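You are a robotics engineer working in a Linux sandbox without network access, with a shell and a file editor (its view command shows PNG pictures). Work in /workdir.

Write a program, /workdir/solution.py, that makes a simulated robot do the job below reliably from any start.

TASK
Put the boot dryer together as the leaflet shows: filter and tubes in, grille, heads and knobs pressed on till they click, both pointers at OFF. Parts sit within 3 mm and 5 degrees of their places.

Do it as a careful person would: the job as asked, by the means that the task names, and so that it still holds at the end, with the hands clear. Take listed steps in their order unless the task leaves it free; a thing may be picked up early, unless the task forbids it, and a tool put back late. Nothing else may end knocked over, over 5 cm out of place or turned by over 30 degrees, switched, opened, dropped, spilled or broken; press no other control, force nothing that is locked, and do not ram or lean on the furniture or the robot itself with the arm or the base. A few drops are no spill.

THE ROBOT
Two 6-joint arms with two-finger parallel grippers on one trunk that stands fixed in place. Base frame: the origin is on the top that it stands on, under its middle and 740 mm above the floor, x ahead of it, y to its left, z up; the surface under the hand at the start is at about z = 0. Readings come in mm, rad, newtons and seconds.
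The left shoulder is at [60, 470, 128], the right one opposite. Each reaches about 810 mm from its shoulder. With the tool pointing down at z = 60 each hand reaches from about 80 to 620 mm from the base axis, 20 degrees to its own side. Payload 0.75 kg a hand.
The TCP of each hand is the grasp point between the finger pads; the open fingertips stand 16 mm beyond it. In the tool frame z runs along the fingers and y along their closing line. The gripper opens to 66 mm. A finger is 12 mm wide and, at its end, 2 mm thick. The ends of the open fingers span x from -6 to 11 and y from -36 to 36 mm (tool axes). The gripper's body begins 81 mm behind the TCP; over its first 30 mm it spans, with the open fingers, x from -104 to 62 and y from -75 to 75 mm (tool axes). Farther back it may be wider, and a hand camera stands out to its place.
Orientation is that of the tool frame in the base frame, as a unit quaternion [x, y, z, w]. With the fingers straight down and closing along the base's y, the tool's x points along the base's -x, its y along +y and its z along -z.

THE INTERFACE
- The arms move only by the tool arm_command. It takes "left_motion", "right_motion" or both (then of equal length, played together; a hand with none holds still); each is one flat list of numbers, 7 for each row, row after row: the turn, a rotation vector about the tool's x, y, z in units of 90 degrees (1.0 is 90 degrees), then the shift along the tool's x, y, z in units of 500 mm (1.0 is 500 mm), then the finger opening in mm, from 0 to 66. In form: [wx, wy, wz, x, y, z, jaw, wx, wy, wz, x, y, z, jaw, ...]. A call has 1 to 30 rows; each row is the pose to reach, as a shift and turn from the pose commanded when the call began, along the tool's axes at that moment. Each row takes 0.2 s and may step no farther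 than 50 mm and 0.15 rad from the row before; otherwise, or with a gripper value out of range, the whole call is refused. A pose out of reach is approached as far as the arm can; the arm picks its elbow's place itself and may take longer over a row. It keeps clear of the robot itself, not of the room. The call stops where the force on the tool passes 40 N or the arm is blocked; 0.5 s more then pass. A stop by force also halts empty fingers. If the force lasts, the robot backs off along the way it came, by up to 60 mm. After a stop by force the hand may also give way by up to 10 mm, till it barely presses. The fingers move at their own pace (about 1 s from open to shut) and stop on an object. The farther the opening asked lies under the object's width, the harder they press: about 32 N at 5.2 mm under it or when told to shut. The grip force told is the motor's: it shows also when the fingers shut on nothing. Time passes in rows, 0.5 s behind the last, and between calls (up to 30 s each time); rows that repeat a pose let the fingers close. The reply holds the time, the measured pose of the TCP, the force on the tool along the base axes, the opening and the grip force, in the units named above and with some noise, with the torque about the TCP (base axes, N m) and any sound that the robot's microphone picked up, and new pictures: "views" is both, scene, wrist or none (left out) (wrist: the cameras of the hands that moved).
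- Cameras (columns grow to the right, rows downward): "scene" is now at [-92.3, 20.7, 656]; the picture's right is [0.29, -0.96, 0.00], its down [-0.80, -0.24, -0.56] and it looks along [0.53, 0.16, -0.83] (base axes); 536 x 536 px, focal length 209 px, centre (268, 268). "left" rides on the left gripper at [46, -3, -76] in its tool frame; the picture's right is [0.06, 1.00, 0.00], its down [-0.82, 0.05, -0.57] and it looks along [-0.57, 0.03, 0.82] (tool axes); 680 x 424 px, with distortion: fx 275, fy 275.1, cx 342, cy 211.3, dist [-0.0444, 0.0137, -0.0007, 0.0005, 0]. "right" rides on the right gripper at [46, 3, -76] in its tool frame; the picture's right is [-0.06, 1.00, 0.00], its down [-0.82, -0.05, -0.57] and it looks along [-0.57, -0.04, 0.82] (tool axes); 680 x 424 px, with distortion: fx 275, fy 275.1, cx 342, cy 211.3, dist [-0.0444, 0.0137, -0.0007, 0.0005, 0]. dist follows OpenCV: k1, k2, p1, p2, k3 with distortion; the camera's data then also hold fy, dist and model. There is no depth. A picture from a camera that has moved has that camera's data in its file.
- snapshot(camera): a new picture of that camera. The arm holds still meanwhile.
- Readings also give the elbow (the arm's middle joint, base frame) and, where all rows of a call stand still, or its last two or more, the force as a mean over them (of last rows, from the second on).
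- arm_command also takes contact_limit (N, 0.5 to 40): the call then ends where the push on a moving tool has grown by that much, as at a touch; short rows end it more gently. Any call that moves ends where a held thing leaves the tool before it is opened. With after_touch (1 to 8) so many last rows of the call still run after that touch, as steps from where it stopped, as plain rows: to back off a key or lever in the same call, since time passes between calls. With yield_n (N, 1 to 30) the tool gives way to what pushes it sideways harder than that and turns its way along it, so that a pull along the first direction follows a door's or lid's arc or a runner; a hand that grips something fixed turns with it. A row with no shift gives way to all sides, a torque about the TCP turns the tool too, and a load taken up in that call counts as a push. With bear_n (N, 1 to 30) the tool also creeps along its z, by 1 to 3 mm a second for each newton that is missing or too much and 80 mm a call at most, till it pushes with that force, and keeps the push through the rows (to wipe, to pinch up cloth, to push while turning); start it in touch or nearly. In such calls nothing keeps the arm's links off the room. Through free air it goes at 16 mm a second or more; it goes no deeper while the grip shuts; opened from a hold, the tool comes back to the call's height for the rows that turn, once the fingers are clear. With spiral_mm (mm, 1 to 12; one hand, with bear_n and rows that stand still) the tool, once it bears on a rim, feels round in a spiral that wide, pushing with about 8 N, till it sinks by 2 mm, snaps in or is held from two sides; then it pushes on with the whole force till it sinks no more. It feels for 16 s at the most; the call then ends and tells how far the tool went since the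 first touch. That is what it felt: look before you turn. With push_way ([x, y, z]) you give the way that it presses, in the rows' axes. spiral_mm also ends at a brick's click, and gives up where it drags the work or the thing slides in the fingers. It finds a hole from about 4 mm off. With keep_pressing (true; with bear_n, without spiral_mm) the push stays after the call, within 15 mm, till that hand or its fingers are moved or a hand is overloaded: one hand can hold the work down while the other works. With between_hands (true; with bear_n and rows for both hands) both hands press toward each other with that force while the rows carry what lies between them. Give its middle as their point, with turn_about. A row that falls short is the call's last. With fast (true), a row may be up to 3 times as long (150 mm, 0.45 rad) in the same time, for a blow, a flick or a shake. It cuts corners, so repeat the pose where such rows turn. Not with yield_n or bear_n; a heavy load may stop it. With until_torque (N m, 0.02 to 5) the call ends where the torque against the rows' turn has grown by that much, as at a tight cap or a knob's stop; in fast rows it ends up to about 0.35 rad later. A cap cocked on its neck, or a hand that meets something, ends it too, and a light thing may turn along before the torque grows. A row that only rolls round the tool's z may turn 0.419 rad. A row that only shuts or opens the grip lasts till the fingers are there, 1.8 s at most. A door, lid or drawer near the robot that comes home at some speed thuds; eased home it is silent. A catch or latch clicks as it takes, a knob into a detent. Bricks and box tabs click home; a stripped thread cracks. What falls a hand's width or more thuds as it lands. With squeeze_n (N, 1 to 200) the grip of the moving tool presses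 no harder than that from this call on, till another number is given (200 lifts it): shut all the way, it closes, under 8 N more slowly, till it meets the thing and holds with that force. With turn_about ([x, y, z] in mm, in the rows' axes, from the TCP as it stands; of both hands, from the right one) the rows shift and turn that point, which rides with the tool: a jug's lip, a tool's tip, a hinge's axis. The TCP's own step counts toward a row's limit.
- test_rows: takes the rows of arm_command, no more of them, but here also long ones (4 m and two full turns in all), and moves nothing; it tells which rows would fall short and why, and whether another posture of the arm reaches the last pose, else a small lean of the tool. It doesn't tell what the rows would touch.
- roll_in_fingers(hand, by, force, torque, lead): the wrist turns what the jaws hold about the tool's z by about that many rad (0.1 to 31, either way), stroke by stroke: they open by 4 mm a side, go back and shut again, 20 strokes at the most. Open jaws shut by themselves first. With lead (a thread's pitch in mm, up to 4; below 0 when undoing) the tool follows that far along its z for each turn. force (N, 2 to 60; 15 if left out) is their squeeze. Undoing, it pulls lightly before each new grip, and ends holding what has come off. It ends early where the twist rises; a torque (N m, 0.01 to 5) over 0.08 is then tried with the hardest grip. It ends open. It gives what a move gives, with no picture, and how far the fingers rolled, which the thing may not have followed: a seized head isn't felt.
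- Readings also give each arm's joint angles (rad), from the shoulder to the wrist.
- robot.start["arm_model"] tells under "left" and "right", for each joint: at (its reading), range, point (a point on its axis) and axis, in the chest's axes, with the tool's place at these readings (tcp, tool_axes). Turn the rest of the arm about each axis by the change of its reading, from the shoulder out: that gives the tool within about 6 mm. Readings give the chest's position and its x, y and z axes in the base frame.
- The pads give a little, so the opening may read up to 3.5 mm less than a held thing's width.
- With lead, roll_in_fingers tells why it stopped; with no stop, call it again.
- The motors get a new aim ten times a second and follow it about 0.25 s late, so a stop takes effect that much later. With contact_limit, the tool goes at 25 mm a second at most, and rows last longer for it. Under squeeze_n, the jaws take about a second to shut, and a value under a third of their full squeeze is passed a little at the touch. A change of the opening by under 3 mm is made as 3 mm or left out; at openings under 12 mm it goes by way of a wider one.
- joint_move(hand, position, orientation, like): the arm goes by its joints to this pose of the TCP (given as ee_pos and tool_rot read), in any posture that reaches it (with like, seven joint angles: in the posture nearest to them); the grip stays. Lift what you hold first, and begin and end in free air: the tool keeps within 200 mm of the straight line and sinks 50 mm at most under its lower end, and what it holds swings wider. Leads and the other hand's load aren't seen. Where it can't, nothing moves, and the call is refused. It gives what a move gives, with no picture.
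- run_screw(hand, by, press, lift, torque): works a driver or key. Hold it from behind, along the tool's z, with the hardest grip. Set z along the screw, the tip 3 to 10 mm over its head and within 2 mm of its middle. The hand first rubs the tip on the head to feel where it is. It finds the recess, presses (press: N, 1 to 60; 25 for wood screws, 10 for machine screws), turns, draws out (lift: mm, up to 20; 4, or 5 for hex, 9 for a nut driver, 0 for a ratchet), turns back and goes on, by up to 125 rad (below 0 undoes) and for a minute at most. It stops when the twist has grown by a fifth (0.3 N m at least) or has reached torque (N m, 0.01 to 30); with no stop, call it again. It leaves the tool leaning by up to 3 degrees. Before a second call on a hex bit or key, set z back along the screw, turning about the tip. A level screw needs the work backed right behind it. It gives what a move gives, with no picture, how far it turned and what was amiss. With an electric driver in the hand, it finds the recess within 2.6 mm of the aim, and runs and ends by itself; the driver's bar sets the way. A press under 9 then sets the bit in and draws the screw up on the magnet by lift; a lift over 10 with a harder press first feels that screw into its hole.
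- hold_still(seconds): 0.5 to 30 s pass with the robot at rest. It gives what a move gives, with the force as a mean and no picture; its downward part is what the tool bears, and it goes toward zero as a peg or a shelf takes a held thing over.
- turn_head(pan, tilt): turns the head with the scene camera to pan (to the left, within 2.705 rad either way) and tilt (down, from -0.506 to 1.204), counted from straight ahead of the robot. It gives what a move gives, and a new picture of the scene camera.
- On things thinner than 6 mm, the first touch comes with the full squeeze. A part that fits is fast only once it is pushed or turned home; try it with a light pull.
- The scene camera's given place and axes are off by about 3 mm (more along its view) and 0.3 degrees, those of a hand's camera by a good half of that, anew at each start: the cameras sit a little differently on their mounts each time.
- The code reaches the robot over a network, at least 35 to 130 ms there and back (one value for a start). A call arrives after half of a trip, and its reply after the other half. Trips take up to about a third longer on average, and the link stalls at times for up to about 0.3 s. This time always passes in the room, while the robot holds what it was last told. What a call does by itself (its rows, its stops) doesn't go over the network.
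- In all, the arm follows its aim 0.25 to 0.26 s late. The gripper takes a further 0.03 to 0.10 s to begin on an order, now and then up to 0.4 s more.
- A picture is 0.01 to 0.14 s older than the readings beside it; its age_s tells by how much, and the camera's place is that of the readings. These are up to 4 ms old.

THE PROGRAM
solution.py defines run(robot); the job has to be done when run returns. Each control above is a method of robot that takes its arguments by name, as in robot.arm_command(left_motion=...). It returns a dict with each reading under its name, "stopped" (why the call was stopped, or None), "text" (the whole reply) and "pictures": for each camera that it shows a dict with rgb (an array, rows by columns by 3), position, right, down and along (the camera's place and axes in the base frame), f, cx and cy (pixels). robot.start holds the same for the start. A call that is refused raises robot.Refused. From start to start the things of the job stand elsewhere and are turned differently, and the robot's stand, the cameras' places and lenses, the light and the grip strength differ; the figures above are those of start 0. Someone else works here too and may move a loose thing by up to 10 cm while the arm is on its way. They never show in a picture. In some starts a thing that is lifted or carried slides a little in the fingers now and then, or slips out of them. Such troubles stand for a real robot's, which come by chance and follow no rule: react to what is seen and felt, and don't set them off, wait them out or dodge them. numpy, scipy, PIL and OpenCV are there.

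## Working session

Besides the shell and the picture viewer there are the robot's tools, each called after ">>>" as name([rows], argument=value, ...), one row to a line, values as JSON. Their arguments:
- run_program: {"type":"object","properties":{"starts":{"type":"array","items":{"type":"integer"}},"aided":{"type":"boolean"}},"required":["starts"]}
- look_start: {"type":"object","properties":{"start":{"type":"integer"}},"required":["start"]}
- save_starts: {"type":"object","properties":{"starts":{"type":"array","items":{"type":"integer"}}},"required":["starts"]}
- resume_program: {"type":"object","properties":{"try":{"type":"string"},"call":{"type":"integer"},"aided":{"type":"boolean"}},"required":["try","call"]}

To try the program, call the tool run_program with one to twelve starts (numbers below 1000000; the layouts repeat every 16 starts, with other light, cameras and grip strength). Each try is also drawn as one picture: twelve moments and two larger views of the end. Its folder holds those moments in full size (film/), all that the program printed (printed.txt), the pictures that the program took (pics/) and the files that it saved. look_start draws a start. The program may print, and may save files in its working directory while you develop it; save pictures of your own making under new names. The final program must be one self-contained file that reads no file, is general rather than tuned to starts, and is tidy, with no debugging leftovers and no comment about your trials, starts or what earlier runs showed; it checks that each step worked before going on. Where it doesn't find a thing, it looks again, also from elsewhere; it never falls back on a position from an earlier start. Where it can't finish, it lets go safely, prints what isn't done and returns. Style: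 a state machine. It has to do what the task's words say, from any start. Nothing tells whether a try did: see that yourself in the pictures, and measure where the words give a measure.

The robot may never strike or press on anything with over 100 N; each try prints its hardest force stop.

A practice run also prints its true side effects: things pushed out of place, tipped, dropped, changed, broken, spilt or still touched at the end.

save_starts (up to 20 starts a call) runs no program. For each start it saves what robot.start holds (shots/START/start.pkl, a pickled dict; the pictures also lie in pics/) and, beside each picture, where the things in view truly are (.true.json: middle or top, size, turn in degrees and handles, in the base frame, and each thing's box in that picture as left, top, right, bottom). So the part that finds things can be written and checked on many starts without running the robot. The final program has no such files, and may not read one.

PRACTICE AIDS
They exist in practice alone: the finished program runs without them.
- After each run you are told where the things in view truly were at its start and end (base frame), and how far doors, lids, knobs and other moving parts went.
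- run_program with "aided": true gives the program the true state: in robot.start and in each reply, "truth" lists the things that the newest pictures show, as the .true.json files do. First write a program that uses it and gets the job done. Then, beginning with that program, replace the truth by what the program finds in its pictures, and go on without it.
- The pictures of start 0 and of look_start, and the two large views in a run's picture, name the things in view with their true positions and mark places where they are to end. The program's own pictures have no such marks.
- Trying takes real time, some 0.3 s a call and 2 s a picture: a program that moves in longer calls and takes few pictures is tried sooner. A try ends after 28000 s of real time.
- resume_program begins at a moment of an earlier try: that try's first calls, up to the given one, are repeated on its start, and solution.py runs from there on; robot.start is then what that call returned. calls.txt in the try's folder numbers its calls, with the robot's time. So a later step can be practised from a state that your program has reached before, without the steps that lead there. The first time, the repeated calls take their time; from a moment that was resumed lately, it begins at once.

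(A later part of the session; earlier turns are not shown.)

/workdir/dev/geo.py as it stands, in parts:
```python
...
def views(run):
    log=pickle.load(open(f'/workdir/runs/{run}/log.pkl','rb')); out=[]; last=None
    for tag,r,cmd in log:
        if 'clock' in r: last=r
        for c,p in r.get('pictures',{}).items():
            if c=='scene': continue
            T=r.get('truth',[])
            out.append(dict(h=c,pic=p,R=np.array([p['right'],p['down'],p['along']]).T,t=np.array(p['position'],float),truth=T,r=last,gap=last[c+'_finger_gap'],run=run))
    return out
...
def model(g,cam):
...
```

```bash
cd /workdir; df -h . | tail -1; mkdir -p src
cat > src/a_geometry.py <<'EOF'
"""Puts the boot dryer together in the leaflet's order, guided by the head camera and the two hand cameras.

Lengths are in mm and angles in rad. A pose is a 4x4 matrix; a twist is a shift followed by a rotation vector.
"""
import math
from dataclasses import dataclass, field

import cv2
import numpy as np
from scipy.spatial.transform import Rotation

DEG = math.pi / 180
UP = np.array([0.0, 0.0, 1.0])


# ---------------------------------------------------------------- poses

def make_pose(rotation=None, position=None):
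    pose = np.eye(4)
    if rotation is not None:
        pose[:3, :3] = rotation
    if position is not None:
        pose[:3, 3] = position
    return pose


def shift(x=0.0, y=0.0, z=0.0):
    return make_pose(position=(x, y, z))


def spin(axis, angle):
    """Poses that turn about the axis 0, 1 or 2; the angle may be an array."""
    angle = np.asarray(angle, float)
    pose = np.broadcast_to(np.eye(4), angle.shape + (4, 4)).copy()
    i, j = (axis + 1) % 3, (axis + 2) % 3
    pose[..., i, i] = pose[..., j, j] = np.cos(angle)
    pose[..., j, i] = np.sin(angle)
    pose[..., i, j] = -np.sin(angle)
    return pose


inverse = np.linalg.inv


def from_twist(twist):
    return make_pose(cv2.Rodrigues(np.array(twist[3:], float))[0], twist[:3])


def to_twist(pose):
    return np.r_[pose[:3, 3], Rotation.from_matrix(pose[:3, :3]).as_rotvec()]


def apply(pose, points):
    return np.asarray(points) @ pose[:3, :3].T + pose[:3, 3]


def moved(pose, offset):
    result = pose.copy()
    result[..., :3, 3] += offset
    return result


def blend(start, end, share):
    return start @ from_twist(to_twist(inverse(start) @ end) * share)


def unit(vectors):
    return vectors / np.maximum(np.linalg.norm(vectors, axis=-1, keepdims=True), 1e-9)


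def wrap(angle):
    return (angle + math.pi) % (2 * math.pi) - math.pi


def heading(pose):
    return math.atan2(pose[1, 0], pose[0, 0])


def lean(pose):
    return math.acos(min(1.0, max(-1.0, pose[2, 2])))


def spread(*sigmas):
    return np.diag(np.square(sigmas))


# ---------------------------------------------------------------- arm kinematics

class Kinematics:
    """One six-joint arm. Every method also takes stacks of joint vectors or poses."""

    LOW = np.array([-2.9, -1.65, 0.48, -2.3, 0.3, -2.85])
    HIGH = np.array([2.9, 1.13, 2.8, 2.3, 2.08, 2.85])

    def __init__(self, model, chest):
        points = np.array(model["point"]) + chest
        self.shoulder = points[1]
        self.sense = float(np.sign(model["axis"][0][2]))
        upper = points[3] - points[1]
        self.upper = np.linalg.norm(upper)
        self.fore = np.linalg.norm(points[5] - points[3])
        self.hand = np.linalg.norm(np.array(model["tcp"]) + chest - points[5])
        waist = self.sense * model["at"][0]
        self.crank = math.atan2(upper @ (math.cos(waist), math.sin(waist), 0), upper[2]) - model["at"][1]

    def frames(self, q):
        """The frames at the elbow, the wrist and the tool."""
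        q = np.asarray(q)
        elbow = (shift(*self.shoulder) @ spin(2, self.sense * q[..., 0]) @ spin(1, q[..., 1] + self.crank)
                 @ shift(z=self.upper) @ spin(1, q[..., 2] - self.crank))
        wrist = elbow @ shift(z=self.fore) @ spin(2, self.sense * q[..., 3]) @ spin(1, q[..., 4])
        return elbow, wrist, wrist @ shift(z=self.hand) @ spin(2, self.sense * q[..., 5])

    def forward(self, q):
        return self.frames(q)[2]

    def solve(self, pose):
        """The joint angles for a tool pose; out of reach, the elbow comes out straight."""
        reach = pose[..., :3, 3] - self.hand * pose[..., :3, 2] - self.shoulder
        cosine = ((reach ** 2).sum(-1) - self.upper ** 2 - self.fore ** 2) / (2 * self.upper * self.fore)
        bend = np.arccos(np.clip(cosine, -1, 1))
        waist = np.arctan2(reach[..., 1], reach[..., 0])
        pitch = (np.arctan2(np.hypot(reach[..., 0], reach[..., 1]), reach[..., 2])
                 - np.arctan2(self.fore * np.sin(bend), self.upper + self.fore * np.cos(bend)))
        rest = spin(1, -pitch - bend) @ spin(2, -waist) @ pose
        return np.stack([self.sense * waist, pitch - self.crank, bend + self.crank,
                         self.sense * np.arctan2(rest[..., 1, 2], rest[..., 0, 2]),
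                         np.arccos(np.clip(rest[..., 2, 2], -1, 1)),
                         self.sense * np.arctan2(rest[..., 2, 1], -rest[..., 2, 0])], -1)

    def margin(self, q):
        """How far the joints are from the limits that the plans keep to."""
        return np.minimum(q - self.LOW, self.HIGH - q).min(-1)

    def gravity(self, q):
        """The relative load of the arm's weight on the shoulder, the elbow and the first two wrist joints."""
        elbow, wrist, tool = self.frames(q)
        hand = np.cross(tool[:3, 2], -UP)
        at_elbow = np.cross(wrist[:3, 3] - elbow[:3, 3], -UP) @ elbow[:3, 1] / self.fore
        at_shoulder = np.hypot(*(wrist[:2, 3] - self.shoulder[:2])) / 400
        return np.array([at_shoulder, at_elbow, self.sense * hand @ elbow[:3, 2], hand @ wrist[:3, 1]])


EOF
cat > src/b_shapes.py <<'EOF'
# ---------------------------------------------------------------- the things of the job

@dataclass(frozen=True)
class Kind:
    """A round part: a stack of cylinders (radius, bottom, top) on its own z axis."""
    name: str
    colour: str
    stack: tuple
    grips: tuple
    bore: float = 0.0
    clicks: bool = False
    pointer: bool = False

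    @property
    def radius(self):
        return max(piece[0] for piece in self.stack)

    @property
    def height(self):
        return self.stack[-1][2]

    @property
    def solids(self):
        return [(0.0, 0.0, *piece) for piece in self.stack]

    def edges(self, eye):
        pieces = []
        for index, (radius, bottom, top) in enumerate(self.stack):
            pieces += [circle(0, 0, radius, bottom), circle(0, 0, radius, top), flanks(0, 0, radius, bottom, top, eye)]
        if self.bore:
            pieces.append(circle(0, 0, self.bore, self.height))
        return np.vstack(pieces)


def circle(x, y, radius, z, count=64):
    """Edge samples of a level circle. A row holds a point, its tangent and the way to the brighter side, if known."""
    angle = np.linspace(0, 2 * math.pi, count, endpoint=False)
    out = np.c_[np.cos(angle), np.sin(angle), np.zeros(count)]
    return np.c_[out * radius + (x, y, z), np.cross(UP, out), np.zeros((count, 3))]


def flanks(x, y, radius, bottom, top, eye, dark=False):
    """Edge samples of the two lines that outline an upright cylinder from the eye."""
    bearing = math.atan2(eye[1] - y, eye[0] - x)
    opening = math.acos(min(1.0, radius / max(math.hypot(eye[0] - x, eye[1] - y), 1e-6)))
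    heights = np.arange(bottom + 2, top - 1, 2.0 if top - bottom < 60 else 3.0) if opening > 0.5 else []
    rows = []
    for angle in (bearing - opening, bearing + opening):
        c, s = math.cos(angle), math.sin(angle)
        rows += [(x + radius * c, y + radius * s, z, 0, 0, 1, c * dark, s * dark, 0) for z in heights]
    return np.reshape(rows, (-1, 9))


FILTER = Kind("air filter", "blue", ((21, 0, 22),), (20,))
GRILLE = Kind("filter grille", "black", ((29, 0, 27),), (21,), clicks=True)
HEAT_KNOB = Kind("heat knob", "red", ((16, 0, 20),), (19,), clicks=True, pointer=True)
TIMER_KNOB = Kind("timer knob", "white", ((16, 0, 20),), (19,), clicks=True, pointer=True)
GLOVE_TUBE = Kind("glove tube", "white", ((13.5, 0, 20), (15.5, 20, 95), (12, 95, 110)), (65, 80), bore=10)
BOOT_TUBE = Kind("boot tube", "white", ((18, 0, 20), (20, 20, 147), (16, 147, 165)), (115, 135), bore=14)
GLOVE_HEAD = Kind("glove head", "teal", ((21, 0, 46),), (28,), clicks=True)
BOOT_HEAD = Kind("boot head", "orange", ((27, 0, 50),), (30,), clicks=True)


class Housing:
    """The dryer's base. Its x runs to the right and its y to the back, where the pointers' OFF lies."""
    name = "dryer base"
    LOW, HIGH = np.array([-160.0, -90.0, 0.0]), np.array([160.0, 86.0, 66.0])
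    DECK = 66.0
    COLLARS = ((-60, 43, 22.5, 18.5, 88), (60, 43, 22.5, 18.5, 88), (-124, 3, 18, 14, 88), (124, 3, 18, 14, 88),
               (0, -38, 25, 22.5, 78))
    solids = [(x, y, outer, 66.0, top) for x, y, outer, _, top in COLLARS]

    def edges(self, eye):
        pieces = []
        for x, y, outer, inner, top in self.COLLARS:
            rim, foot, mouth = circle(x, y, outer, top, 48), circle(x, y, outer, self.DECK, 48), \
                circle(x, y, inner, top, 48)
            out = np.cross(rim[:, 3:6], UP)
            rim[:, 6:], foot[:, 6:], mouth[:, 6:] = UP, -UP, out
            near = (unit(eye - rim[:, :3]) * out).sum(1) > 0.12
            dark_inside = ((unit(eye - mouth[:, :3]) * out).sum(1) < -0.12) | (top > 80)
            pieces += [rim[near], foot[near], mouth[dark_inside], flanks(x, y, outer, self.DECK, top, eye, dark=True)]
        return np.vstack(pieces)


HOUSING = Housing()


@dataclass(eq=False)
class Thing:
    kind: object
    pose: np.ndarray


EOF
cat > src/c_vision.py <<'EOF'
# ---------------------------------------------------------------- pictures

FINGER_OUTLINE = np.array([[10.5, -0.3, 17.5], [10.5, 3, 17.5], [22.5, 28, -39], [25, 28, -46], [25, 90, -46],
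                           [-24, 90, -62], [-22, 0.8, -60], [-2, -0.3, 12]])


class View:
    """A picture with its lens. Its pose is the camera's: x to the right, y down, z along the view."""

    def __init__(self, picture):
        self.rgb = cv2.GaussianBlur(np.asarray(picture["rgb"], np.float32), (0, 0), 0.6)
        self.size = np.array(self.rgb.shape[1::-1])
        self.focal = np.array([picture["f"], picture.get("fy", picture["f"])])
        self.centre = np.array([picture["cx"], picture["cy"]])
        self.lens = np.array(picture.get("dist", np.zeros(5)))
        axes = Rotation.from_matrix(np.array([picture["right"], picture["down"], picture["along"]]).T)
        self.pose = make_pose(axes.as_matrix(), picture["position"])
        self.covered = np.zeros(self.rgb.shape[:2], np.uint8)
        self.blockers = []

    def pixels(self, points):
        """Projects points that are given in the camera's frame."""
        flat = np.clip(points[..., :2] / np.maximum(points[..., 2:], 1.0), -4, 4)
        x, y = flat[..., 0], flat[..., 1]
        k1, k2, p1, p2 = self.lens[:4]
        square = np.minimum(x * x + y * y, 2.5)
        radial = 1 + k1 * square + k2 * square ** 2
        bent = np.stack([x * radial + 2 * p1 * x * y + p2 * (square + 2 * x * x),
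                         y * radial + 2 * p2 * x * y + p1 * (square + 2 * y * y)], -1)
        return bent * self.focal + self.centre

    def project(self, points):
        return self.pixels(apply(inverse(self.pose), points))

    def cover_fingers(self, mount, gap):
        for side in (-1, 1):
            outline = (FINGER_OUTLINE + (0, gap / 2, 0)) * (1, side, 1)
            dense = np.vstack([np.linspace(a, b, 8) for a, b in zip(outline, np.roll(outline, -1, 0))])
            cv2.fillPoly(self.covered, [np.round(self.pixels(apply(inverse(mount), dense))).astype(np.int32)], 1)
        self.covered = cv2.dilate(self.covered, np.ones((9, 9), np.uint8))

    def lookup(self, image, pixels):
        index = np.clip(np.round(pixels).astype(int), 0, self.size - 1)
        return image[index[..., 1], index[..., 0]]

    def sample(self, image, pixels):
        grid = pixels.reshape(len(pixels), -1, 2).astype(np.float32)
        values = cv2.remap(image, grid[..., 0], grid[..., 1], cv2.INTER_LINEAR, borderMode=cv2.BORDER_REPLICATE)
        return values.reshape(pixels.shape[:-1] + image.shape[2:])

    def shows(self, pixels):
        inside = ((pixels > 3) & (pixels < self.size - 4)).all(-1)
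        return inside & (self.lookup(self.covered, pixels) == 0)


def hidden_by(solids, points, eye, growth):
    """Which points lie behind one of the upright cylinders (x, y, radius, bottom, top), seen from the eye."""
    ray = eye - points
    rise = np.where(np.abs(ray[:, 2]) < 1e-6, 1e-6, ray[:, 2])
    run = np.maximum((ray[:, :2] ** 2).sum(1), 1e-9)
    hidden = np.zeros(len(points), bool)
    for x, y, radius, bottom, top in solids:
        ends = np.sort([(bottom - growth - points[:, 2]) / rise, (top + growth - points[:, 2]) / rise], 0)
        offset = points[:, :2] - (x, y)
        first, last = np.maximum(ends[0], 0), np.minimum(ends[1], 1)
        share = np.clip(-(offset * ray[:, :2]).sum(1) / run, first, np.maximum(first, last))
        hidden |= (first < last) & (np.linalg.norm(offset + share[:, None] * ray[:, :2], axis=1) < radius + growth)
    return hidden


def in_sight(view, thing, points):
    """Which of the points, given in the base frame, no other known thing hides."""
    clear = np.ones(len(points), bool)
    for other in view.blockers:
        if other is not thing:
            local = inverse(other.pose)
            own, eye = apply(local, points), apply(local, view.pose[:3, 3])
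            clear &= ~hidden_by(other.kind.solids, own, eye, 1.0)
            if other.kind is HOUSING:
                with np.errstate(divide="ignore", invalid="ignore"):
                    ends = np.sort([(HOUSING.LOW - own) / (eye - own), (HOUSING.HIGH - own) / (eye - own)], 0)
                clear &= np.maximum(ends[0].max(1), 0.02) > np.minimum(ends[1].min(1), 1)
    return clear


class Outline:
    """The visible edges of a thing at a trial pose, as they fall into a picture."""

    def __init__(self, view, thing, pose):
        local = inverse(view.pose) @ pose
        eye = inverse(local)[:3, 3]
        edges = thing.kind.edges(eye)
        edges = edges[~hidden_by(thing.kind.solids, edges[:, :3], eye, -0.05)]
        pixels = view.pixels(apply(local, edges[:, :3]))
        edges = edges[view.shows(pixels) & in_sight(view, thing, apply(pose, edges[:, :3]))]
        points = edges[:, :3]
        self.pixels = view.pixels(apply(local, points))

        def flow(directions):
            return (view.pixels(apply(local, points + 0.01 * directions)) - self.pixels) / 0.01

        self.along = unit(flow(edges[:, 3:6]))
        self.normal = self.along[:, ::-1] * (-1, 1)
        self.polarity = np.sign((flow(edges[:, 6:]) * self.normal).sum(1))
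        self.flow = np.stack([flow(axis) for axis in np.eye(3)]
                             + [flow(np.cross(axis, points) / 100) * 100 for axis in np.eye(3)], -1)

    def strength(self, steps):
        """How strong an edge of the expected sort each colour step across the outline is."""
        polarity = self.polarity.reshape((-1,) + (1,) * (steps.ndim - 2))
        return np.where(polarity == 0, np.sqrt((steps ** 2).mean(-1)), np.maximum(polarity * steps.mean(-1), 0))

    def profiles(self, view, reach):
        """The edge strength on a short line across each sample, in half pixels."""
        offsets = np.arange(-reach - 1, reach + 1.1, 0.5)
        line = self.pixels[:, None] + self.normal[:, None] * offsets[:, None]
        colours = sum(view.sample(view.rgb, line + aside * self.along[:, None]) for aside in (-1, 0, 1)) / 3
        strength = self.strength(colours[:, 2:] - colours[:, :-2])
        return offsets[1:-1], strength * view.shows(line[:, 1:-1])


@dataclass
class Fit:
    twist: np.ndarray
    covariance: np.ndarray
    matched: float
    count: int
    score: float


def rough_poses(view, thing, covariance):
    """A few twists within the uncertainty that lay the thing's outline on edges of the picture."""
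    outline = Outline(view, thing, thing.pose)
    if len(outline.pixels) < 12:
        return []
    root = np.linalg.cholesky(covariance)
    doubt = np.sqrt(((outline.flow @ root) ** 2).sum((1, 2)).mean())
    starts = [np.zeros(6)]
    if doubt < 2:
        return starts
    smooth = cv2.GaussianBlur(view.rgb, (0, 0), min(2.2, 0.7 + doubt / 8))
    slopes = [cv2.Sobel(smooth, -1, *order) / 8 * (view.covered == 0)[..., None] for order in ((1, 0), (0, 1))]
    random = np.random.default_rng(0)

    def rate(draws):
        pixels = outline.pixels[:, None] + np.einsum("nij,kj->nki", outline.flow, draws @ root.T)
        steps = sum(view.lookup(slopes[i], pixels) * outline.normal[:, i, None, None] for i in (0, 1))
        strength = outline.strength(steps)
        return (strength / (strength + 2.5)).mean(0) - 0.002 * (draws ** 2).sum(1)

    draws = random.normal(size=(int(min(5000, 400 + 12 * doubt ** 2)), 6)) * 1.4
    rating = rate(draws)
    for _ in range(3):
        best = draws[rating.argmax()]
        for scale in (4, 2):
            near = best + random.normal(size=(120, 6)) * min(0.7, scale / doubt)
            near[0] = best
            best = near[rate(near).argmax()]
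        starts.append(root @ best)
        apart = np.abs(outline.flow[::6] @ root @ (draws - best).T).max(1).mean(0)
        rating[apart < 4] = -1
    return starts


def refine_pose(view, thing, covariance, twist):
    prior = inverse(covariance)
    for width in (2.5, 1.2, 0.7):
        outline = Outline(view, thing, thing.pose @ from_twist(twist))
        count = len(outline.pixels)
        if count < 12:
            return None
        offsets, strength = outline.profiles(view, math.ceil(2.5 * width))
        before, middle, after = strength[:, :-2], strength[:, 1:-1], strength[:, 2:]
        peaks = np.where((middle >= before) & (middle > after) & (middle > 1.5), middle / (middle + 5), 0)
        places = offsets[1:-1] + 0.25 * (before - after) / np.minimum(before - 2 * middle + after, -1e-6)
        jacobian = np.einsum("ni,nij->nj", outline.normal, outline.flow)
        step, rows = np.zeros(6), np.arange(count)
        for _ in range(5):
            misses = np.where(peaks > 0, places, 99) - (jacobian @ step)[:, None]
            support = peaks / (1 + (misses / width) ** 2) ** 2
            chosen = support.argmax(1)
            weight, miss = support[rows, chosen], misses[rows, chosen]
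            information = jacobian.T @ (jacobian * weight[:, None])
            step += np.linalg.solve(information + prior, jacobian.T @ (weight * miss) - prior @ (twist + step))
        twist = to_twist(from_twist(twist) @ from_twist(step))
    matched = float(((np.abs(miss) < 0.8) & (peaks[rows, chosen] > 0.3)).mean())
    score = (weight.sum() - 0.5 * twist @ prior @ twist) / (count + 20)
    return Fit(twist, inverse(information + prior), matched, count, score)


def fit_thing(view, thing, covariance):
    """The twist that takes the thing's pose to where the picture shows it, or None if it is out of view."""
    fits = [refine_pose(view, thing, covariance, start) for start in rough_poses(view, thing, covariance)]
    return max((fit for fit in fits if fit), key=lambda fit: fit.score, default=None)


EOF
cat > src/e_arm.py <<'EOF'
# ---------------------------------------------------------------- where the hands truly are

class Calibration:
    """A Kalman filter over the errors of both arms and the poses of the dryer and of the part being watched.

    An arm's errors are its joint offsets, its sag, a shift of its base, its camera's mount, and a rest that
    fades as the hand travels.
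    """
    REST = np.array([0.6] * 3 + [0.25 * DEG] * 3)
    ARM = np.r_[0.012, 0.012, 0.02, 0.05, 0.05, 0.05, 0.005, 0.012, 0.012, 0.012, 3, 3, 3, 1.2, 1.2, 1.5,
                0.004, 0.004, 0.004, REST]
    SLOTS = {"left": slice(0, 25), "right": slice(25, 50), "dryer": slice(50, 56), "part": slice(56, 62)}

    def __init__(self):
        self.state = np.zeros(62)
        self.covariance = spread(*self.ARM, *self.ARM, *np.ones(12))
        self.watched = {}

    def true_pose(self, arm, q, errors=None):
        errors = self.state[self.SLOTS[arm.side]] if errors is None else errors
        tool = arm.kinematics.forward(q + self.joint_errors(arm, q, errors))
        return moved(tool, errors[10:13]) @ from_twist(errors[13:19] + errors[19:])

    @staticmethod
    def joint_errors(arm, q, errors):
        return errors[:6] + np.r_[0, errors[6:10] * arm.kinematics.gravity(q), 0]

    def readings_for(self, arm, pose):
        errors = self.state[self.SLOTS[arm.side]]
        true = q = arm.kinematics.solve(moved(pose @ inverse(from_twist(errors[13:19] + errors[19:])), -errors[10:13]))
        for _ in range(2):
            q = true - self.joint_errors(arm, q, errors)
        return q

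    def travelled(self, arm, distance):
        rest = np.arange(62)[self.SLOTS[arm.side]][19:]
        kept = math.exp(-distance / 300)
        self.state[rest] *= kept
        self.covariance[rest] *= kept
        self.covariance[:, rest] *= kept
        self.covariance[rest, rest] += (1 - kept ** 2) * self.REST ** 2

    def watch(self, slot, thing, covariance):
        """Starts afresh on a thing whose pose is known that well."""
        span = self.SLOTS[slot]
        self.watched[slot] = thing
        self.covariance[span] = 0
        self.covariance[:, span] = 0
        self.covariance[span, span] = covariance

    def loosen(self, slot, covariance):
        self.covariance[self.SLOTS[slot], self.SLOTS[slot]] += covariance

    def expectation(self, arm, slot):
        """How the errors show as a twist of the watched thing, seen from the hand, and how large that may be."""
        span, pose = self.SLOTS[arm.side], self.watched[slot].pose
        errors = self.state[span]
        back = inverse(pose) @ self.true_pose(arm, arm.q)
        jacobian = np.zeros((6, 62))
        jacobian[:, self.SLOTS[slot]] = np.eye(6)
        jacobian[:, span] = np.array([to_twist(back @ inverse(self.true_pose(arm, arm.q, errors + nudge)) @ pose)
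                                      for nudge in np.eye(25) * 1e-4]).T / 1e-4
        return jacobian, jacobian @ self.covariance @ jacobian.T

    def update(self, jacobian, expected, fit):
        gain = self.covariance @ jacobian.T @ inverse(expected)
        self.state += gain @ fit.twist
        self.covariance -= gain @ (expected - fit.covariance) @ gain.T
        self.covariance = (self.covariance + self.covariance.T) / 2
        for slot, thing in self.watched.items():
            thing.pose = thing.pose @ from_twist(self.state[self.SLOTS[slot]])
            self.state[self.SLOTS[slot]] = 0


# ---------------------------------------------------------------- moving an arm

OPEN = 66.0


class Arm:
    LAG = np.array([0, 0.012, -0.002, 0, 0.004, 0])
    PLAY = np.array([0.012, 0.035, 0.035, 0.04, 0.03, 0.035])

    def __init__(self, robot, side, calibration):
        self.robot, self.side, self.calibration = robot, side, calibration
        start = robot.start
        self.kinematics = Kinematics(start["arm_model"][side], np.round(start["chest position"]))
        self.q = None
        self.read(start)
        self.command = self.reading.copy()
        self.jaw = self.gap
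        self.mount = inverse(self.reading) @ View(start["pictures"][side]).pose

    def read(self, reply):
        side, before = self.side, self.q
        self.reading = make_pose(Rotation.from_quat(reply[side + "_tool_rot"]).as_matrix(), reply[side + "_ee_pos"])
        self.q = self.kinematics.solve(self.reading)
        self.gap = reply[side + "_finger_gap"]
        self.force = np.array(reply[side + "_contact_force"])
        if before is not None:
            self.calibration.travelled(self, 1 + np.abs(self.q - before) @ (300, 300, 300, 100, 100, 50))

    @property
    def pose(self):
        return self.calibration.true_pose(self, self.q)

    def play(self, poses, **options):
        """Commands the poses, one for each row, in the readings' own frame."""
        for first in range(0, len(poses), 30):
            batch, rows = poses[first:first + 30], []
            for pose in batch:
                twist = to_twist(inverse(self.command) @ pose)
                rows += [*(twist[3:] / (math.pi / 2)), *(twist[:3] / 500), self.jaw]
            reply = self.robot.arm_command(**{self.side + "_motion": [float(value) for value in rows]}, **options)
            self.read(reply)
            self.command = batch[-1]
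            if reply["stopped"]:
                self.command = self.reading.copy()
                break
        return reply

    def glide(self, goal, step=20.0, rest=1, **options):
        """Takes the command along a straight line."""
        twist = to_twist(inverse(self.command) @ goal)
        count = max(1, math.ceil(max(np.linalg.norm(twist[:3]) / step, np.linalg.norm(twist[3:]) / 0.1)))
        poses = [self.command @ from_twist(twist * (row + 1) / count) for row in range(count)]
        return self.play(poses + [goal] * rest, **options)

    def travel(self, route):
        """Runs through joint readings on straight lines in joint space, easing in and out at each."""
        poses, start = [], self.kinematics.solve(self.command)
        for goal in route:
            goal, count = goal - self.LAG, 1
            while True:
                share = np.linspace(0, 1, count + 1)
                share -= 0.6 * np.sin(2 * math.pi * share) / (2 * math.pi)
                leg = self.kinematics.forward(start + share[:, None] * (goal - start))
                steps = inverse(leg[:-1]) @ leg[1:]
                if (np.linalg.norm(steps[:, :3, 3], axis=1).max() < 40 and np.abs(goal - start).max() / count < 0.12
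                        and Rotation.from_matrix(steps[:, :3, :3]).magnitude().max() < 0.14):
                    break
                count += 1
            poses += [*leg[1:], leg[-1]]
            start = goal
        return self.play(poses)

    def aim(self, pose):
        """The command that takes the hand to a true pose, if the joints keep trailing as they do now."""
        trail = self.kinematics.solve(self.command) - self.q
        return self.kinematics.forward(self.calibration.readings_for(self, pose) + trail)

    def move(self, pose, step=20.0, **options):
        return self.glide(self.aim(pose), step, **options)

    def settle(self, pose, across=0.8, height=2.0, turn=0.7 * DEG, tries=5):
        """Moves to a true pose and corrects till the hand is there."""
        for _ in range(tries):
            miss = pose[:3, 3] - self.pose[:3, 3]
            if (np.hypot(*miss[:2]) < across and abs(miss[2]) < height
                    and np.linalg.norm(to_twist(inverse(pose) @ self.pose)[3:]) < turn):
                return True
            self.move(pose)
        return False

    def set_jaw(self, opening, **options):
        self.jaw = opening
        return self.play([self.command], **options)

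    def look(self):
        view = View(self.robot.snapshot(camera=self.side)["pictures"][self.side])
        self.reading = view.pose @ inverse(self.mount)
        self.q = self.kinematics.solve(self.reading)
        view.pose = self.pose @ self.mount
        view.cover_fingers(self.mount, self.gap)
        return view


def grip_pose(bearing, tilt, height):
    """The tool's pose in a part's frame: it points down, leaning by the tilt toward the bearing."""
    return shift(z=height) @ spin(2, bearing) @ spin(1, math.pi - tilt)


EOF
cat > dev/debug.py <<'EOF'

# ================= development wrapper =================
import pickle as _pk, os as _os
np.set_printoptions(precision=2, suppress=True, linewidth=200)
class _Rec:
    def __init__(s, robot):
        s._r = robot; s.start = robot.start; s.Refused = robot.Refused; s.log = [('start', {}, s._strip(robot.start))]; s.n = 0; s.truth = robot.start.get('truth'); s.clock = 0
    def _strip(s, r):
        r = dict(r)
        if 'pictures' in r: r['pictures'] = {c: {k: (v if k != 'rgb' else int(np.asarray(v)[::7, ::7].astype(int).sum())) for k, v in p.items()} for c, p in r['pictures'].items()}
        return r
    def __getattr__(s, name):
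        def call(**kw):
            r = getattr(s._r, name)(**kw); s.n += 1; s.log.append((name, kw, s._strip(r)))
            s.truth = r.get('truth', s.truth); s.clock = r.get('clock', s.clock)
            if name != 'snapshot':
                extra = [l for l in r['text'].split('\n') if not l.startswith(('clock', 'left_', 'right_', 'chest', 'head pan', 'left joints allow', 'right joints allow'))]
                if extra or r['stopped']: print(f'   #{s.n} t={s.clock} {name}', {k: v for k, v in kw.items() if 'motion' not in k}, '|', ' / '.join(extra)[:600])
            return r
        return call
_R = None
def _draw(view, thing, twist):
    im = np.ascontiguousarray(cv2.resize(np.clip(view.rgb, 0, 255).astype(np.uint8)[..., ::-1], None, fx=2, fy=2, interpolation=cv2.INTER_CUBIC))
    for tw, col in ((np.zeros(6), (0, 0, 255)), (twist, (0, 255, 0))):
        if tw is None: continue
        for p in Outline(view, thing, thing.pose @ from_twist(tw)).pixels: cv2.circle(im, tuple(int(v) for v in np.round(p * 2 + .5)), 1, col, -1)
    cs, _ = cv2.findContours(view.covered, cv2.RETR_LIST, cv2.CHAIN_APPROX_SIMPLE); cv2.drawContours(im, [c * 2 for c in cs], -1, (255, 0, 255), 1)
    return im
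_fit_thing = fit_thing
def fit_thing(view, thing, covariance):
    f = _fit_thing(view, thing, covariance)
    if view.size[0] == 680:
        if f: print(f'   #{_R.n} fit {thing.kind.name}: m={f.matched:.2f} n={f.count} s={f.score:.2f} d={f.twist[:3]} {np.degrees(f.twist[3:])} sd0={np.sqrt(np.diag(covariance))*[1,1,1,57,57,57]} sd={np.sqrt(np.diag(f.covariance))*[1,1,1,57,57,57]}')
        else: print(f'   #{_R.n} fit {thing.kind.name}: none')
        _os.makedirs('fit', exist_ok=True); cv2.imwrite(f'fit/{_R.n:04d}_{thing.kind.name.replace(" ", "")}.jpg', _draw(view, thing, f.twist if f else None))
        _R.fits.append((_R.n, thing.kind.name, thing.pose.copy(), covariance, view.pose.copy(), [(o.kind.name, o.pose.copy()) for o in view.blockers if o is not thing], f and dict(vars(f))))
    return f
_run = run
def run(robot):
    global _R
    _R = _Rec(robot); _R.fits = []
    try: _run(_R)
    finally: _pk.dump((_R.log, _R.fits), open('log.pkl', 'wb'))
EOF
cat > dev/e3.py <<'EOF'
KINDS = {k.name: k for k in (FILTER, GRILLE, HEAT_KNOB, TIMER_KNOB, GLOVE_TUBE, BOOT_TUBE, GLOVE_HEAD, BOOT_HEAD, HOUSING)}
class Ex:
    def __init__(s, robot):
        s.robot = robot; s.cal = Calibration(); s.arms = {h: Arm(robot, h, s.cal) for h in ('left', 'right')}
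        s.things = [Thing(KINDS[o['name']], shift(*o['centre'][:2], o['foot_top_z'][0]) @ spin(2, o['yaw'] * DEG)) for o in robot.start['truth'] if o['name'] in KINDS]
        s.dryer = s.things[0]; s.cal.watch('dryer', s.dryer, spread(1, 1, .1, .001, .001, .006))
    def get(s, name, i=0): return [t for t in s.things if t.kind.name == name][i]
    def see(s, arm, slot, view=None):
        view = view or arm.look(); view.blockers = s.things; view.pose = arm.pose @ arm.mount
        J, C = s.cal.expectation(arm, slot); f = fit_thing(view, s.cal.watched[slot], C)
        if f and f.matched > .45: s.cal.update(J, C, f)
        return view
    def go(s, arm, pose):
        q = s.cal.readings_for(arm, pose)
        assert arm.kinematics.margin(q) > -.1, q
        arm.travel([q])
    def report(s, arm, pose): print('  miss', arm.pose[:3, 3] - pose[:3, 3], np.degrees(to_twist(arm.pose @ inverse(pose))[3:]), 'F', arm.force, 'gap', arm.gap)
    def calibrate(s, arm):
        g = -arm.kinematics.sense; c = s.dryer.pose[:3, 3]
        for dx, dy, z, b, t in ((-70, 90, 230, -45, 10), (-90, 10, 170, -10, 10), (-20, 90, 190, -80, 20)):
            s.go(arm, shift(c[0] + dx, c[1] + g * dy) @ grip_pose(g * b * DEG, t * DEG, z)); s.see(arm, 'dryer')
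        print(s.cal.state[s.cal.SLOTS[arm.side]] * np.r_[[57.3] * 10, [1] * 6, [57.3] * 3, 1, 1, 1, [57.3] * 3])
def run(robot):
    x = Ex(robot); L, R = x.arms['left'], x.arms['right']
    homeL, homeR = L.q.copy(), R.q.copy()
    x.calibrate(R)
    for name, i, bs in (('timer knob', 0, (60,)), ('glove head', 0, (70,)), ('heat knob', 0, (60,)), ('filter grille', 0, (70,))):
        t = x.get(name, i); x.cal.watch('part', t, spread(2, 2, .1, .002, .002, .01))
        for b in bs:
            for tilt, back in ((0, 70), (30, 60), (35, 15)):
                G = shift(*t.pose[:2, 3]) @ grip_pose(b * DEG, tilt * DEG, t.kind.height + 10) @ shift(z=-back)
                x.go(R, G); x.see(R, 'part')
            R.move(moved(R.pose, (0, 0, 120)))
    R.travel([homeR])
    x.calibrate(L)
    c = apply(x.dryer.pose, (-68, -48, 0))
    for b, tilt, z in ((-20, 0, 105), (-60, 30, 108), (0, 40, 108)):
        G = shift(*c[:2]) @ grip_pose(b * DEG, tilt * DEG, z)
        x.go(L, moved(G, (0, 0, 20))); L.move(G); x.see(L, 'dryer')
    L.move(moved(L.pose, (-30, 0, 100)))
    for name, i, b in (('boot head', 0, -60), ('air filter', 0, -50)):
        t = x.get(name, i); x.cal.watch('part', t, spread(2, 2, .1, .002, .002, .01))
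        for tilt, back in ((0, 90), (25, 50)):
            G = shift(*t.pose[:2, 3]) @ grip_pose(b * DEG, tilt * DEG, t.kind.height + 10) @ shift(z=-back)
            x.go(L, G); x.see(L, 'part')
        L.move(moved(L.pose, (0, 0, 120)))
EOF
cat src/a_*.py src/b_*.py src/c_*.py src/e_*.py dev/e3.py dev/debug.py > solution.py; python3 -c "import solution"
```

```text
/dev/vda        252G  1.7G   80G   3% /
```

>>> run_program(starts=[12], aided=true)

```text
start 12: the program crashed; ended at 5 s after 2 calls; force stops 0; side effects: none; picture: runs/005_start12/film.png
truly, at the start (base frame, mm): dryer base middle [403.0, 96.0, 44.0], turned -95.0 degrees; air filter middle [240.0, 314.0, 11.0], turned -125.0 degrees; boot tube middle [353.0, 488.0, 83.0], turned 89.0 degrees; boot tube middle [363.0, 372.0, 83.0], turned 179.0 degrees; glove tube middle [249.0, 434.0, 55.0], turned 59.0 degrees; glove tube middle [395.0, 303.0, 55.0], turned -60.0 degrees; filter grille middle [221.0, 23.0, 14.0], turned -174.0 degrees; heat knob middle [254.0, -57.0, 11.0], turned -79.0 degrees; timer knob middle [201.0, -166.0, 11.0], turned -8.0 degrees; boot head middle [159.0, 192.0, 25.0], turned -106.0 degrees; boot head middle [165.0, 367.0, 25.0], turned 157.0 degrees; glove head middle [291.0, -165.0, 23.0], turned -143.0 degrees; glove head middle [118.0, -1.0, 23.0], turned 138.0 degrees; leaflet middle [626.0, 99.0, 133.0], turned -91.0 degrees
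truly, at the end (base frame, mm): dryer base middle [403.0, 96.0, 44.0], turned -95.0 degrees; air filter middle [240.0, 314.0, 11.0], turned -125.0 degrees; boot tube middle [353.0, 488.0, 83.0], turned 89.0 degrees; boot tube middle [363.0, 372.0, 83.0], turned 179.0 degrees; glove tube middle [249.0, 434.0, 55.0], turned 59.0 degrees; glove tube middle [395.0, 303.0, 55.0], turned -60.0 degrees; filter grille middle [221.0, 23.0, 14.0], turned -174.0 degrees; heat knob middle [254.0, -57.0, 11.0], turned -79.0 degrees; timer knob middle [201.0, -166.0, 11.0], turned -8.0 degrees; boot head middle [159.0, 192.0, 25.0], turned -106.0 degrees; boot head middle [165.0, 367.0, 25.0], turned 157.0 degrees; glove head middle [291.0, -165.0, 23.0], turned -143.0 degrees; glove head middle [118.0, -1.0, 23.0], turned 138.0 degrees; leaflet middle [626.0, 99.0, 133.0], turned -91.0 degrees
   #2 fit dryer base: m=0.96 n=477 s=0.66 d=[-8.74 -4.93  0.9 ] [-0.42  1.03  2.03] sd0=[23.6  24.11 15.71  2.85  3.17  3.08] sd=[0.28 0.39 0.31 0.23 0.14 0.08]
Traceback (most recent call last):
  File "solution.py", line 703, in run
    try: _run(_R)
         ~~~~^^^^
  File "solution.py", line 641, in run
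    x.calibrate(R)
    ~~~~~~~~~~~^^^
  File "solution.py", line 636, in calibrate
    s.go(arm, shift(c[0] + dx, c[1] + g * dy) @ grip_pose(g * b * DEG, t * DEG, z)); s.see(arm, 'dryer')
    ~~~~^^^^^^^^^^^^^^^^^^^^^^^^^^^^^^^^^^^^^^^^^^^^^^^^^^^^^^^^^^^^^^^^^^^^^^^^^^^
  File "solution.py", line 630, in go
    assert arm.kinematics.margin(q) > -.1, q
           ^^^^^^^^^^^^^^^^^^^^^^^^^^^^^^
AssertionError: [ 1.19  0.99  0.2  -0.13  1.84  0.93]
```

```bash
cd /workdir; python3 - <<'EOF'
s=open('dev/e3.py').read()
s=s.replace("""        assert arm.kinematics.margin(q) > -.1, q
""","""        while q[2] < .5:
            pose = moved(pose, -10 * unit((pose[:3, 3] - arm.kinematics.shoulder) * (1, 1, 0))); q = s.cal.readings_for(arm, pose)
        if arm.kinematics.margin(q) < -.1: print('skip', q); return
""")
s+="""    L.move(moved(L.pose, (0, 0, 130)))
    t = x.get('glove tube', 1); x.cal.watch('part', t, spread(2, 2, .1, .002, .002, .01))
    for b, tilt, z, back in ((-20, 10, 190, 40), (30, 30, 110, 50), (40, 35, 80, 50), (40, 35, 60, 50)):
        G = shift(*t.pose[:2, 3]) @ grip_pose(b * DEG, tilt * DEG, z) @ shift(z=-back)
        if b == -20: G = moved(G, (0, -60, 20))
        if b == 30: x.go(L, moved(G, (0, -30, 120)))
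        x.go(L, G); x.see(L, 'part')
    L.move(moved(L.pose, (-10, -40, 170)))
    t = x.get('boot tube', 1); x.cal.watch('part', t, spread(2, 2, .1, .002, .002, .01))
    for b, tilt, z, back in ((50, 10, 190, 40), (50, 30, 170, 50), (50, 30, 140, 50), (50, 25, 120, 70)):
        G = shift(*t.pose[:2, 3]) @ grip_pose(b * DEG, tilt * DEG, z) @ shift(z=-back)
        x.go(L, G); x.see(L, 'part')
"""
open('dev/e3.py','w').write(s)
EOF
cat > dev/build.sh <<'EOF'
#!/bin/bash
# build.sh [dev|final]
cd /workdir
if [ "$1" = final ]; then cat src/*.py > solution.py; else cat src/*.py $2 dev/debug.py > solution.py; fi
python3 -c "import solution"
EOF
chmod +x dev/build.sh; dev/build.sh dev dev/e3.py
```

```text
(no output)
```

>>> run_program(starts=[12], aided=true)

```text
start 12: the program ran to its end; ended at 110 s after 78 calls; force stops 0; side effects: none; picture: runs/006_start12/film.png
truly, at the start (base frame, mm): dryer base middle [403.0, 96.0, 44.0], turned -95.0 degrees; air filter middle [240.0, 314.0, 11.0], turned -125.0 degrees; boot tube middle [353.0, 488.0, 83.0], turned 89.0 degrees; boot tube middle [363.0, 372.0, 83.0], turned 179.0 degrees; glove tube middle [249.0, 434.0, 55.0], turned 59.0 degrees; glove tube middle [395.0, 303.0, 55.0], turned -60.0 degrees; filter grille middle [221.0, 23.0, 14.0], turned -174.0 degrees; heat knob middle [254.0, -57.0, 11.0], turned -79.0 degrees; timer knob middle [201.0, -166.0, 11.0], turned -8.0 degrees; boot head middle [159.0, 192.0, 25.0], turned -106.0 degrees; boot head middle [165.0, 367.0, 25.0], turned 157.0 degrees; glove head middle [291.0, -165.0, 23.0], turned -143.0 degrees; glove head middle [118.0, -1.0, 23.0], turned 138.0 degrees; leaflet middle [626.0, 99.0, 133.0], turned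 -91.0 degrees
truly, at the end (base frame, mm): dryer base middle [403.0, 96.0, 44.0], turned -95.0 degrees; air filter middle [240.0, 314.0, 11.0], turned -125.0 degrees; boot tube middle [353.0, 488.0, 83.0], turned 89.0 degrees; boot tube middle [363.0, 372.0, 83.0], turned 179.0 degrees; glove tube middle [249.0, 434.0, 55.0], turned 59.0 degrees; glove tube middle [395.0, 303.0, 55.0], turned -60.0 degrees; filter grille middle [221.0, 23.0, 14.0], turned -174.0 degrees; heat knob middle [254.0, -57.0, 11.0], turned -79.0 degrees; timer knob middle [201.0, -166.0, 11.0], turned -8.0 degrees; boot head middle [159.0, 192.0, 25.0], turned -106.0 degrees; boot head middle [165.0, 367.0, 25.0], turned 157.0 degrees; glove head middle [291.0, -165.0, 23.0], turned -143.0 degrees; glove head middle [118.0, -1.0, 23.0], turned 138.0 degrees; leaflet middle [626.0, 99.0, 133.0], turned -91.0 degrees
0.25 0.25 0.17 0.1  0.07]
[-0.41 -0.21  0.29  2.35 -0.55 -2.91 -0.05  0.09  0.23 -0.09 -0.14  2.94  0.78  0.27  0.14 -0.53  0.01 -0.03  0.02  0.26 -0.02 -0.15  0.03 -0.01  0.04]
   #42 fit dryer base: m=0.99 n=154 s=0.61 d=[0.36 0.41 0.61] [ 0.15 -0.01  0.01] sd0=[1.02 1.14 0.95 0.31 0.3  0.26] sd=[0.25 0.35 0.25 0.2  0.18 0.11]
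   #45 fit dryer base: m=0.95 n=413 s=0.66 d=[-0.68  0.4  -0.08] [0.08 0.02 0.09] sd0=[1.39 1.45 1.17 0.35 0.31 0.31] sd=[0.08 0.17 0.07 0.11 0.05 0.05]
   #48 fit dryer base: m=0.93 n=257 s=0.67 d=[-0.39 -0.39 -0.53] [-0.13  0.    0.12] sd0=[1.37 1.46 1.02 0.36 0.37 0.41] sd=[0.1  0.2  0.09 0.09 0.07 0.07]
   #51 fit boot head: m=0.93 n=132 s=0.52 d=[ 0.2  -1.8  -1.28] [-0.16  0.08  0.02] sd0=[2.65 2.44 0.84 0.31 0.32 0.67] sd=[0.16 0.15 0.46 0.22 0.22 0.66]
   #53 fit boot head: m=0.96 n=140 s=0.48 d=[0.02 0.21 0.02] [-0.04  0.13 -0.  ] sd0=[1.17 0.98 0.92 0.29 0.31 0.67] sd=[0.15 0.16 0.26 0.18 0.17 0.67]
   #56 fit air filter: m=0.67 n=108 s=0.33 d=[-0.76  0.32 -0.74] [ 0.16  0.   -0.02] sd0=[2.43 2.41 0.75 0.32 0.3  0.67] sd=[0.15 0.17 0.66 0.28 0.28 0.67]
   #58 fit air filter: m=0.84 n=112 s=0.48 d=[-0.17  0.08 -1.19] [-0.02  0.01  0.  ] sd0=[0.89 1.03 0.85 0.32 0.3  0.67] sd=[0.13 0.3  0.34 0.26 0.26 0.67]
   #62 fit glove tube: m=0.71 n=284 s=0.39 d=[ 0.3  -0.73 -0.58] [ 0.07 -0.08  0.02] sd0=[2.62 2.6  0.75 0.3  0.3  0.67] sd=[0.24 0.37 0.61 0.2  0.15 0.66]
   #65 fit glove tube: m=0.71 n=309 s=0.34 d=[ 0.21  1.09 -0.44] [ 0.19 -0.14  0.01] sd0=[1.33 1.35 0.72 0.31 0.3  0.67] sd=[0.2  0.42 0.3  0.21 0.12 0.67]
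   #67 fit glove tube: m=0.64 n=315 s=0.30 d=[-0.48  0.5   0.14] [ 0.1   0.22 -0.03] sd0=[0.68 0.67 0.49 0.25 0.21 0.67] sd=[0.17 0.34 0.18 0.18 0.11 0.67]
   #69 fit glove tube: m=0.55 n=335 s=0.26 d=[-0.5  -0.07 -0.22] [0.01 0.07 0.01] sd0=[0.4  0.45 0.33 0.2  0.15 0.67] sd=[0.14 0.21 0.12 0.14 0.09 0.67]
   #72 fit boot tube: m=0.74 n=342 s=0.44 d=[-0.62  0.12  0.32] [-0.38  0.14  0.02] sd0=[2.64 2.54 0.7  0.3  0.3  0.66] sd=[0.19 0.2  0.37 0.08 0.08 0.66]
   #74 fit boot tube: m=0.64 n=271 s=0.32 d=[-0.28 -0.12  0.05] [-0.09  0.1   0.01] sd0=[1.17 1.13 0.65 0.25 0.25 0.66] sd=[0.45 0.49 0.27 0.17 0.15 0.66]
   #76 fit boot tube: m=0.67 n=290 s=0.35 d=[-0.5  -0.49  0.32] [-0.09  0.14  0.02] sd0=[0.63 0.65 0.39 0.2  0.18 0.66] sd=[0.37 0.41 0.17 0.14 0.13 0.66]
   #78 fit boot tube: m=0.65 n=327 s=0.33 d=[-0.15 -0.16  0.14] [-0.05  0.04  0.  ] sd0=[0.53 0.55 0.31 0.17 0.16 0.66] sd=[0.25 0.28 0.16 0.11 0.09 0.66]
```

```bash
cd /workdir; cut -c1-110 runs/006_start12/printed.txt
```

```text
   #2 fit dryer base: m=0.96 n=477 s=0.66 d=[-8.74 -4.93  0.9 ] [-0.42  1.03  2.03] sd0=[23.6  24.11 15.71  2.
   #4 fit dryer base: m=0.97 n=310 s=0.64 d=[ 1.83 -0.15 -1.19] [-0.27 -0.1  -0.2 ] sd0=[1.56 1.48 1.12 0.4  0
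   #6 fit dryer base: m=0.95 n=410 s=0.61 d=[-0.31  0.86  0.86] [ 0.14  0.07 -0.09] sd0=[1.94 1.81 1.2  0.4  0
[ 0.34 -0.    0.07 -1.56  0.85  1.68 -0.06 -0.   -0.04  0.25 -0.01  1.81  0.05  0.68  0.55 -0.21 -0.13  0.03  
   #8 fit timer knob: m=0.93 n=108 s=0.55 d=[-2.32 -0.78 -0.96] [ 0.09  0.03 -0.04] sd0=[2.59 3.15 1.79 0.36 0
   #10 fit timer knob: m=0.83 n=113 s=0.37 d=[ 0.87 -0.96  0.16] [-0.07 -0.05 -0.09] sd0=[1.09 1.82 1.52 0.42 
skip [ 1.18 -0.15  2.58 -0.68  0.12  0.8 ]
   #11 fit timer knob: m=0.80 n=113 s=0.35 d=[-0.   -0.01  0.07] [ 0.02 -0.04  0.02] sd0=[0.21 0.4  0.46 0.32 
   #14 fit glove head: m=0.96 n=133 s=0.49 d=[ 1.28 -0.48 -0.86] [-0.01 -0.33  0.03] sd0=[2.58 2.45 0.82 0.33 
   #16 fit glove head: m=0.90 n=137 s=0.50 d=[0.74 0.46 0.47] [ 0.11 -0.19 -0.  ] sd0=[1.15 1.13 0.82 0.33 0.3
   #18 fit glove head: m=0.84 n=132 s=0.46 d=[0.53 0.71 0.29] [ 0.02 -0.06 -0.12] sd0=[0.86 0.83 0.67 0.29 0.2
   #21 fit heat knob: m=0.74 n=109 s=0.29 d=[-0.34 -1.27 -0.72] [ 0.04  0.13 -0.  ] sd0=[2.37 2.33 0.74 0.32 0
   #23 fit heat knob: m=0.80 n=113 s=0.41 d=[ 0.11  0.64 -0.37] [ 0.07 -0.04 -0.02] sd0=[1.05 0.97 0.76 0.32 0
skip [ 1.16  0.18  2.15 -0.3   0.2   0.38]
   #24 fit heat knob: m=0.81 n=113 s=0.41 d=[-0.07  0.08 -0.11] [ 0.04 -0.    0.01] sd0=[0.27 0.26 0.39 0.29 0
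   #27 fit filter grille: m=0.94 n=108 s=0.49 d=[ 1.11  0.68 -0.48] [0.06 0.03 0.  ] sd0=[2.33 2.33 0.76 0.31 
   #29 fit filter grille: m=1.00 n=116 s=0.59 d=[-0.39  0.38 -0.28] [0.13 0.11 0.  ] sd0=[0.94 1.02 0.71 0.31 
   #31 fit filter grille: m=0.97 n=114 s=0.58 d=[-0.11  0.48 -0.1 ] [0.1  0.08 0.08] sd0=[0.47 0.48 0.5  0.24 
   #35 fit dryer base: m=0.99 n=498 s=0.73 d=[-11.11  10.83  -2.45] [0.85 1.65 2.53] sd0=[23.56 23.76 14.99  3
   #37 fit dryer base: m=0.99 n=286 s=0.71 d=[0.27 1.17 0.48] [0.17 0.02 0.03] sd0=[1.81 1.84 1.33 0.43 0.37 0
   #39 fit dryer base: m=0.94 n=422 s=0.65 d=[ 1.24  0.28 -0.03] [-0.05  0.02  0.01] sd0=[1.98 1.9  1.18 0.42 
[-0.41 -0.21  0.29  2.35 -0.55 -2.91 -0.05  0.09  0.23 -0.09 -0.14  2.94  0.78  0.27  0.14 -0.53  0.01 -0.03  
   #42 fit dryer base: m=0.99 n=154 s=0.61 d=[0.36 0.41 0.61] [ 0.15 -0.01  0.01] sd0=[1.02 1.14 0.95 0.31 0.3
   #45 fit dryer base: m=0.95 n=413 s=0.66 d=[-0.68  0.4  -0.08] [0.08 0.02 0.09] sd0=[1.39 1.45 1.17 0.35 0.3
   #48 fit dryer base: m=0.93 n=257 s=0.67 d=[-0.39 -0.39 -0.53] [-0.13  0.    0.12] sd0=[1.37 1.46 1.02 0.36 
   #51 fit boot head: m=0.93 n=132 s=0.52 d=[ 0.2  -1.8  -1.28] [-0.16  0.08  0.02] sd0=[2.65 2.44 0.84 0.31 0
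   #53 fit boot head: m=0.96 n=140 s=0.48 d=[0.02 0.21 0.02] [-0.04  0.13 -0.  ] sd0=[1.17 0.98 0.92 0.29 0.31
   #56 fit air filter: m=0.67 n=108 s=0.33 d=[-0.76  0.32 -0.74] [ 0.16  0.   -0.02] sd0=[2.43 2.41 0.75 0.32 
   #58 fit air filter: m=0.84 n=112 s=0.48 d=[-0.17  0.08 -1.19] [-0.02  0.01  0.  ] sd0=[0.89 1.03 0.85 0.32 
   #62 fit glove tube: m=0.71 n=284 s=0.39 d=[ 0.3  -0.73 -0.58] [ 0.07 -0.08  0.02] sd0=[2.62 2.6  0.75 0.3  
   #65 fit glove tube: m=0.71 n=309 s=0.34 d=[ 0.21  1.09 -0.44] [ 0.19 -0.14  0.01] sd0=[1.33 1.35 0.72 0.31 
   #67 fit glove tube: m=0.64 n=315 s=0.30 d=[-0.48  0.5   0.14] [ 0.1   0.22 -0.03] sd0=[0.68 0.67 0.49 0.25 
   #69 fit glove tube: m=0.55 n=335 s=0.26 d=[-0.5  -0.07 -0.22] [0.01 0.07 0.01] sd0=[0.4  0.45 0.33 0.2  0.1
   #72 fit boot tube: m=0.74 n=342 s=0.44 d=[-0.62  0.12  0.32] [-0.38  0.14  0.02] sd0=[2.64 2.54 0.7  0.3  0
   #74 fit boot tube: m=0.64 n=271 s=0.32 d=[-0.28 -0.12  0.05] [-0.09  0.1   0.01] sd0=[1.17 1.13 0.65 0.25 0
   #76 fit boot tube: m=0.67 n=290 s=0.35 d=[-0.5  -0.49  0.32] [-0.09  0.14  0.02] sd0=[0.63 0.65 0.39 0.2  0
   #78 fit boot tube: m=0.65 n=327 s=0.33 d=[-0.15 -0.16  0.14] [-0.05  0.04  0.  ] sd0=[0.53 0.55 0.31 0.17 0
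```

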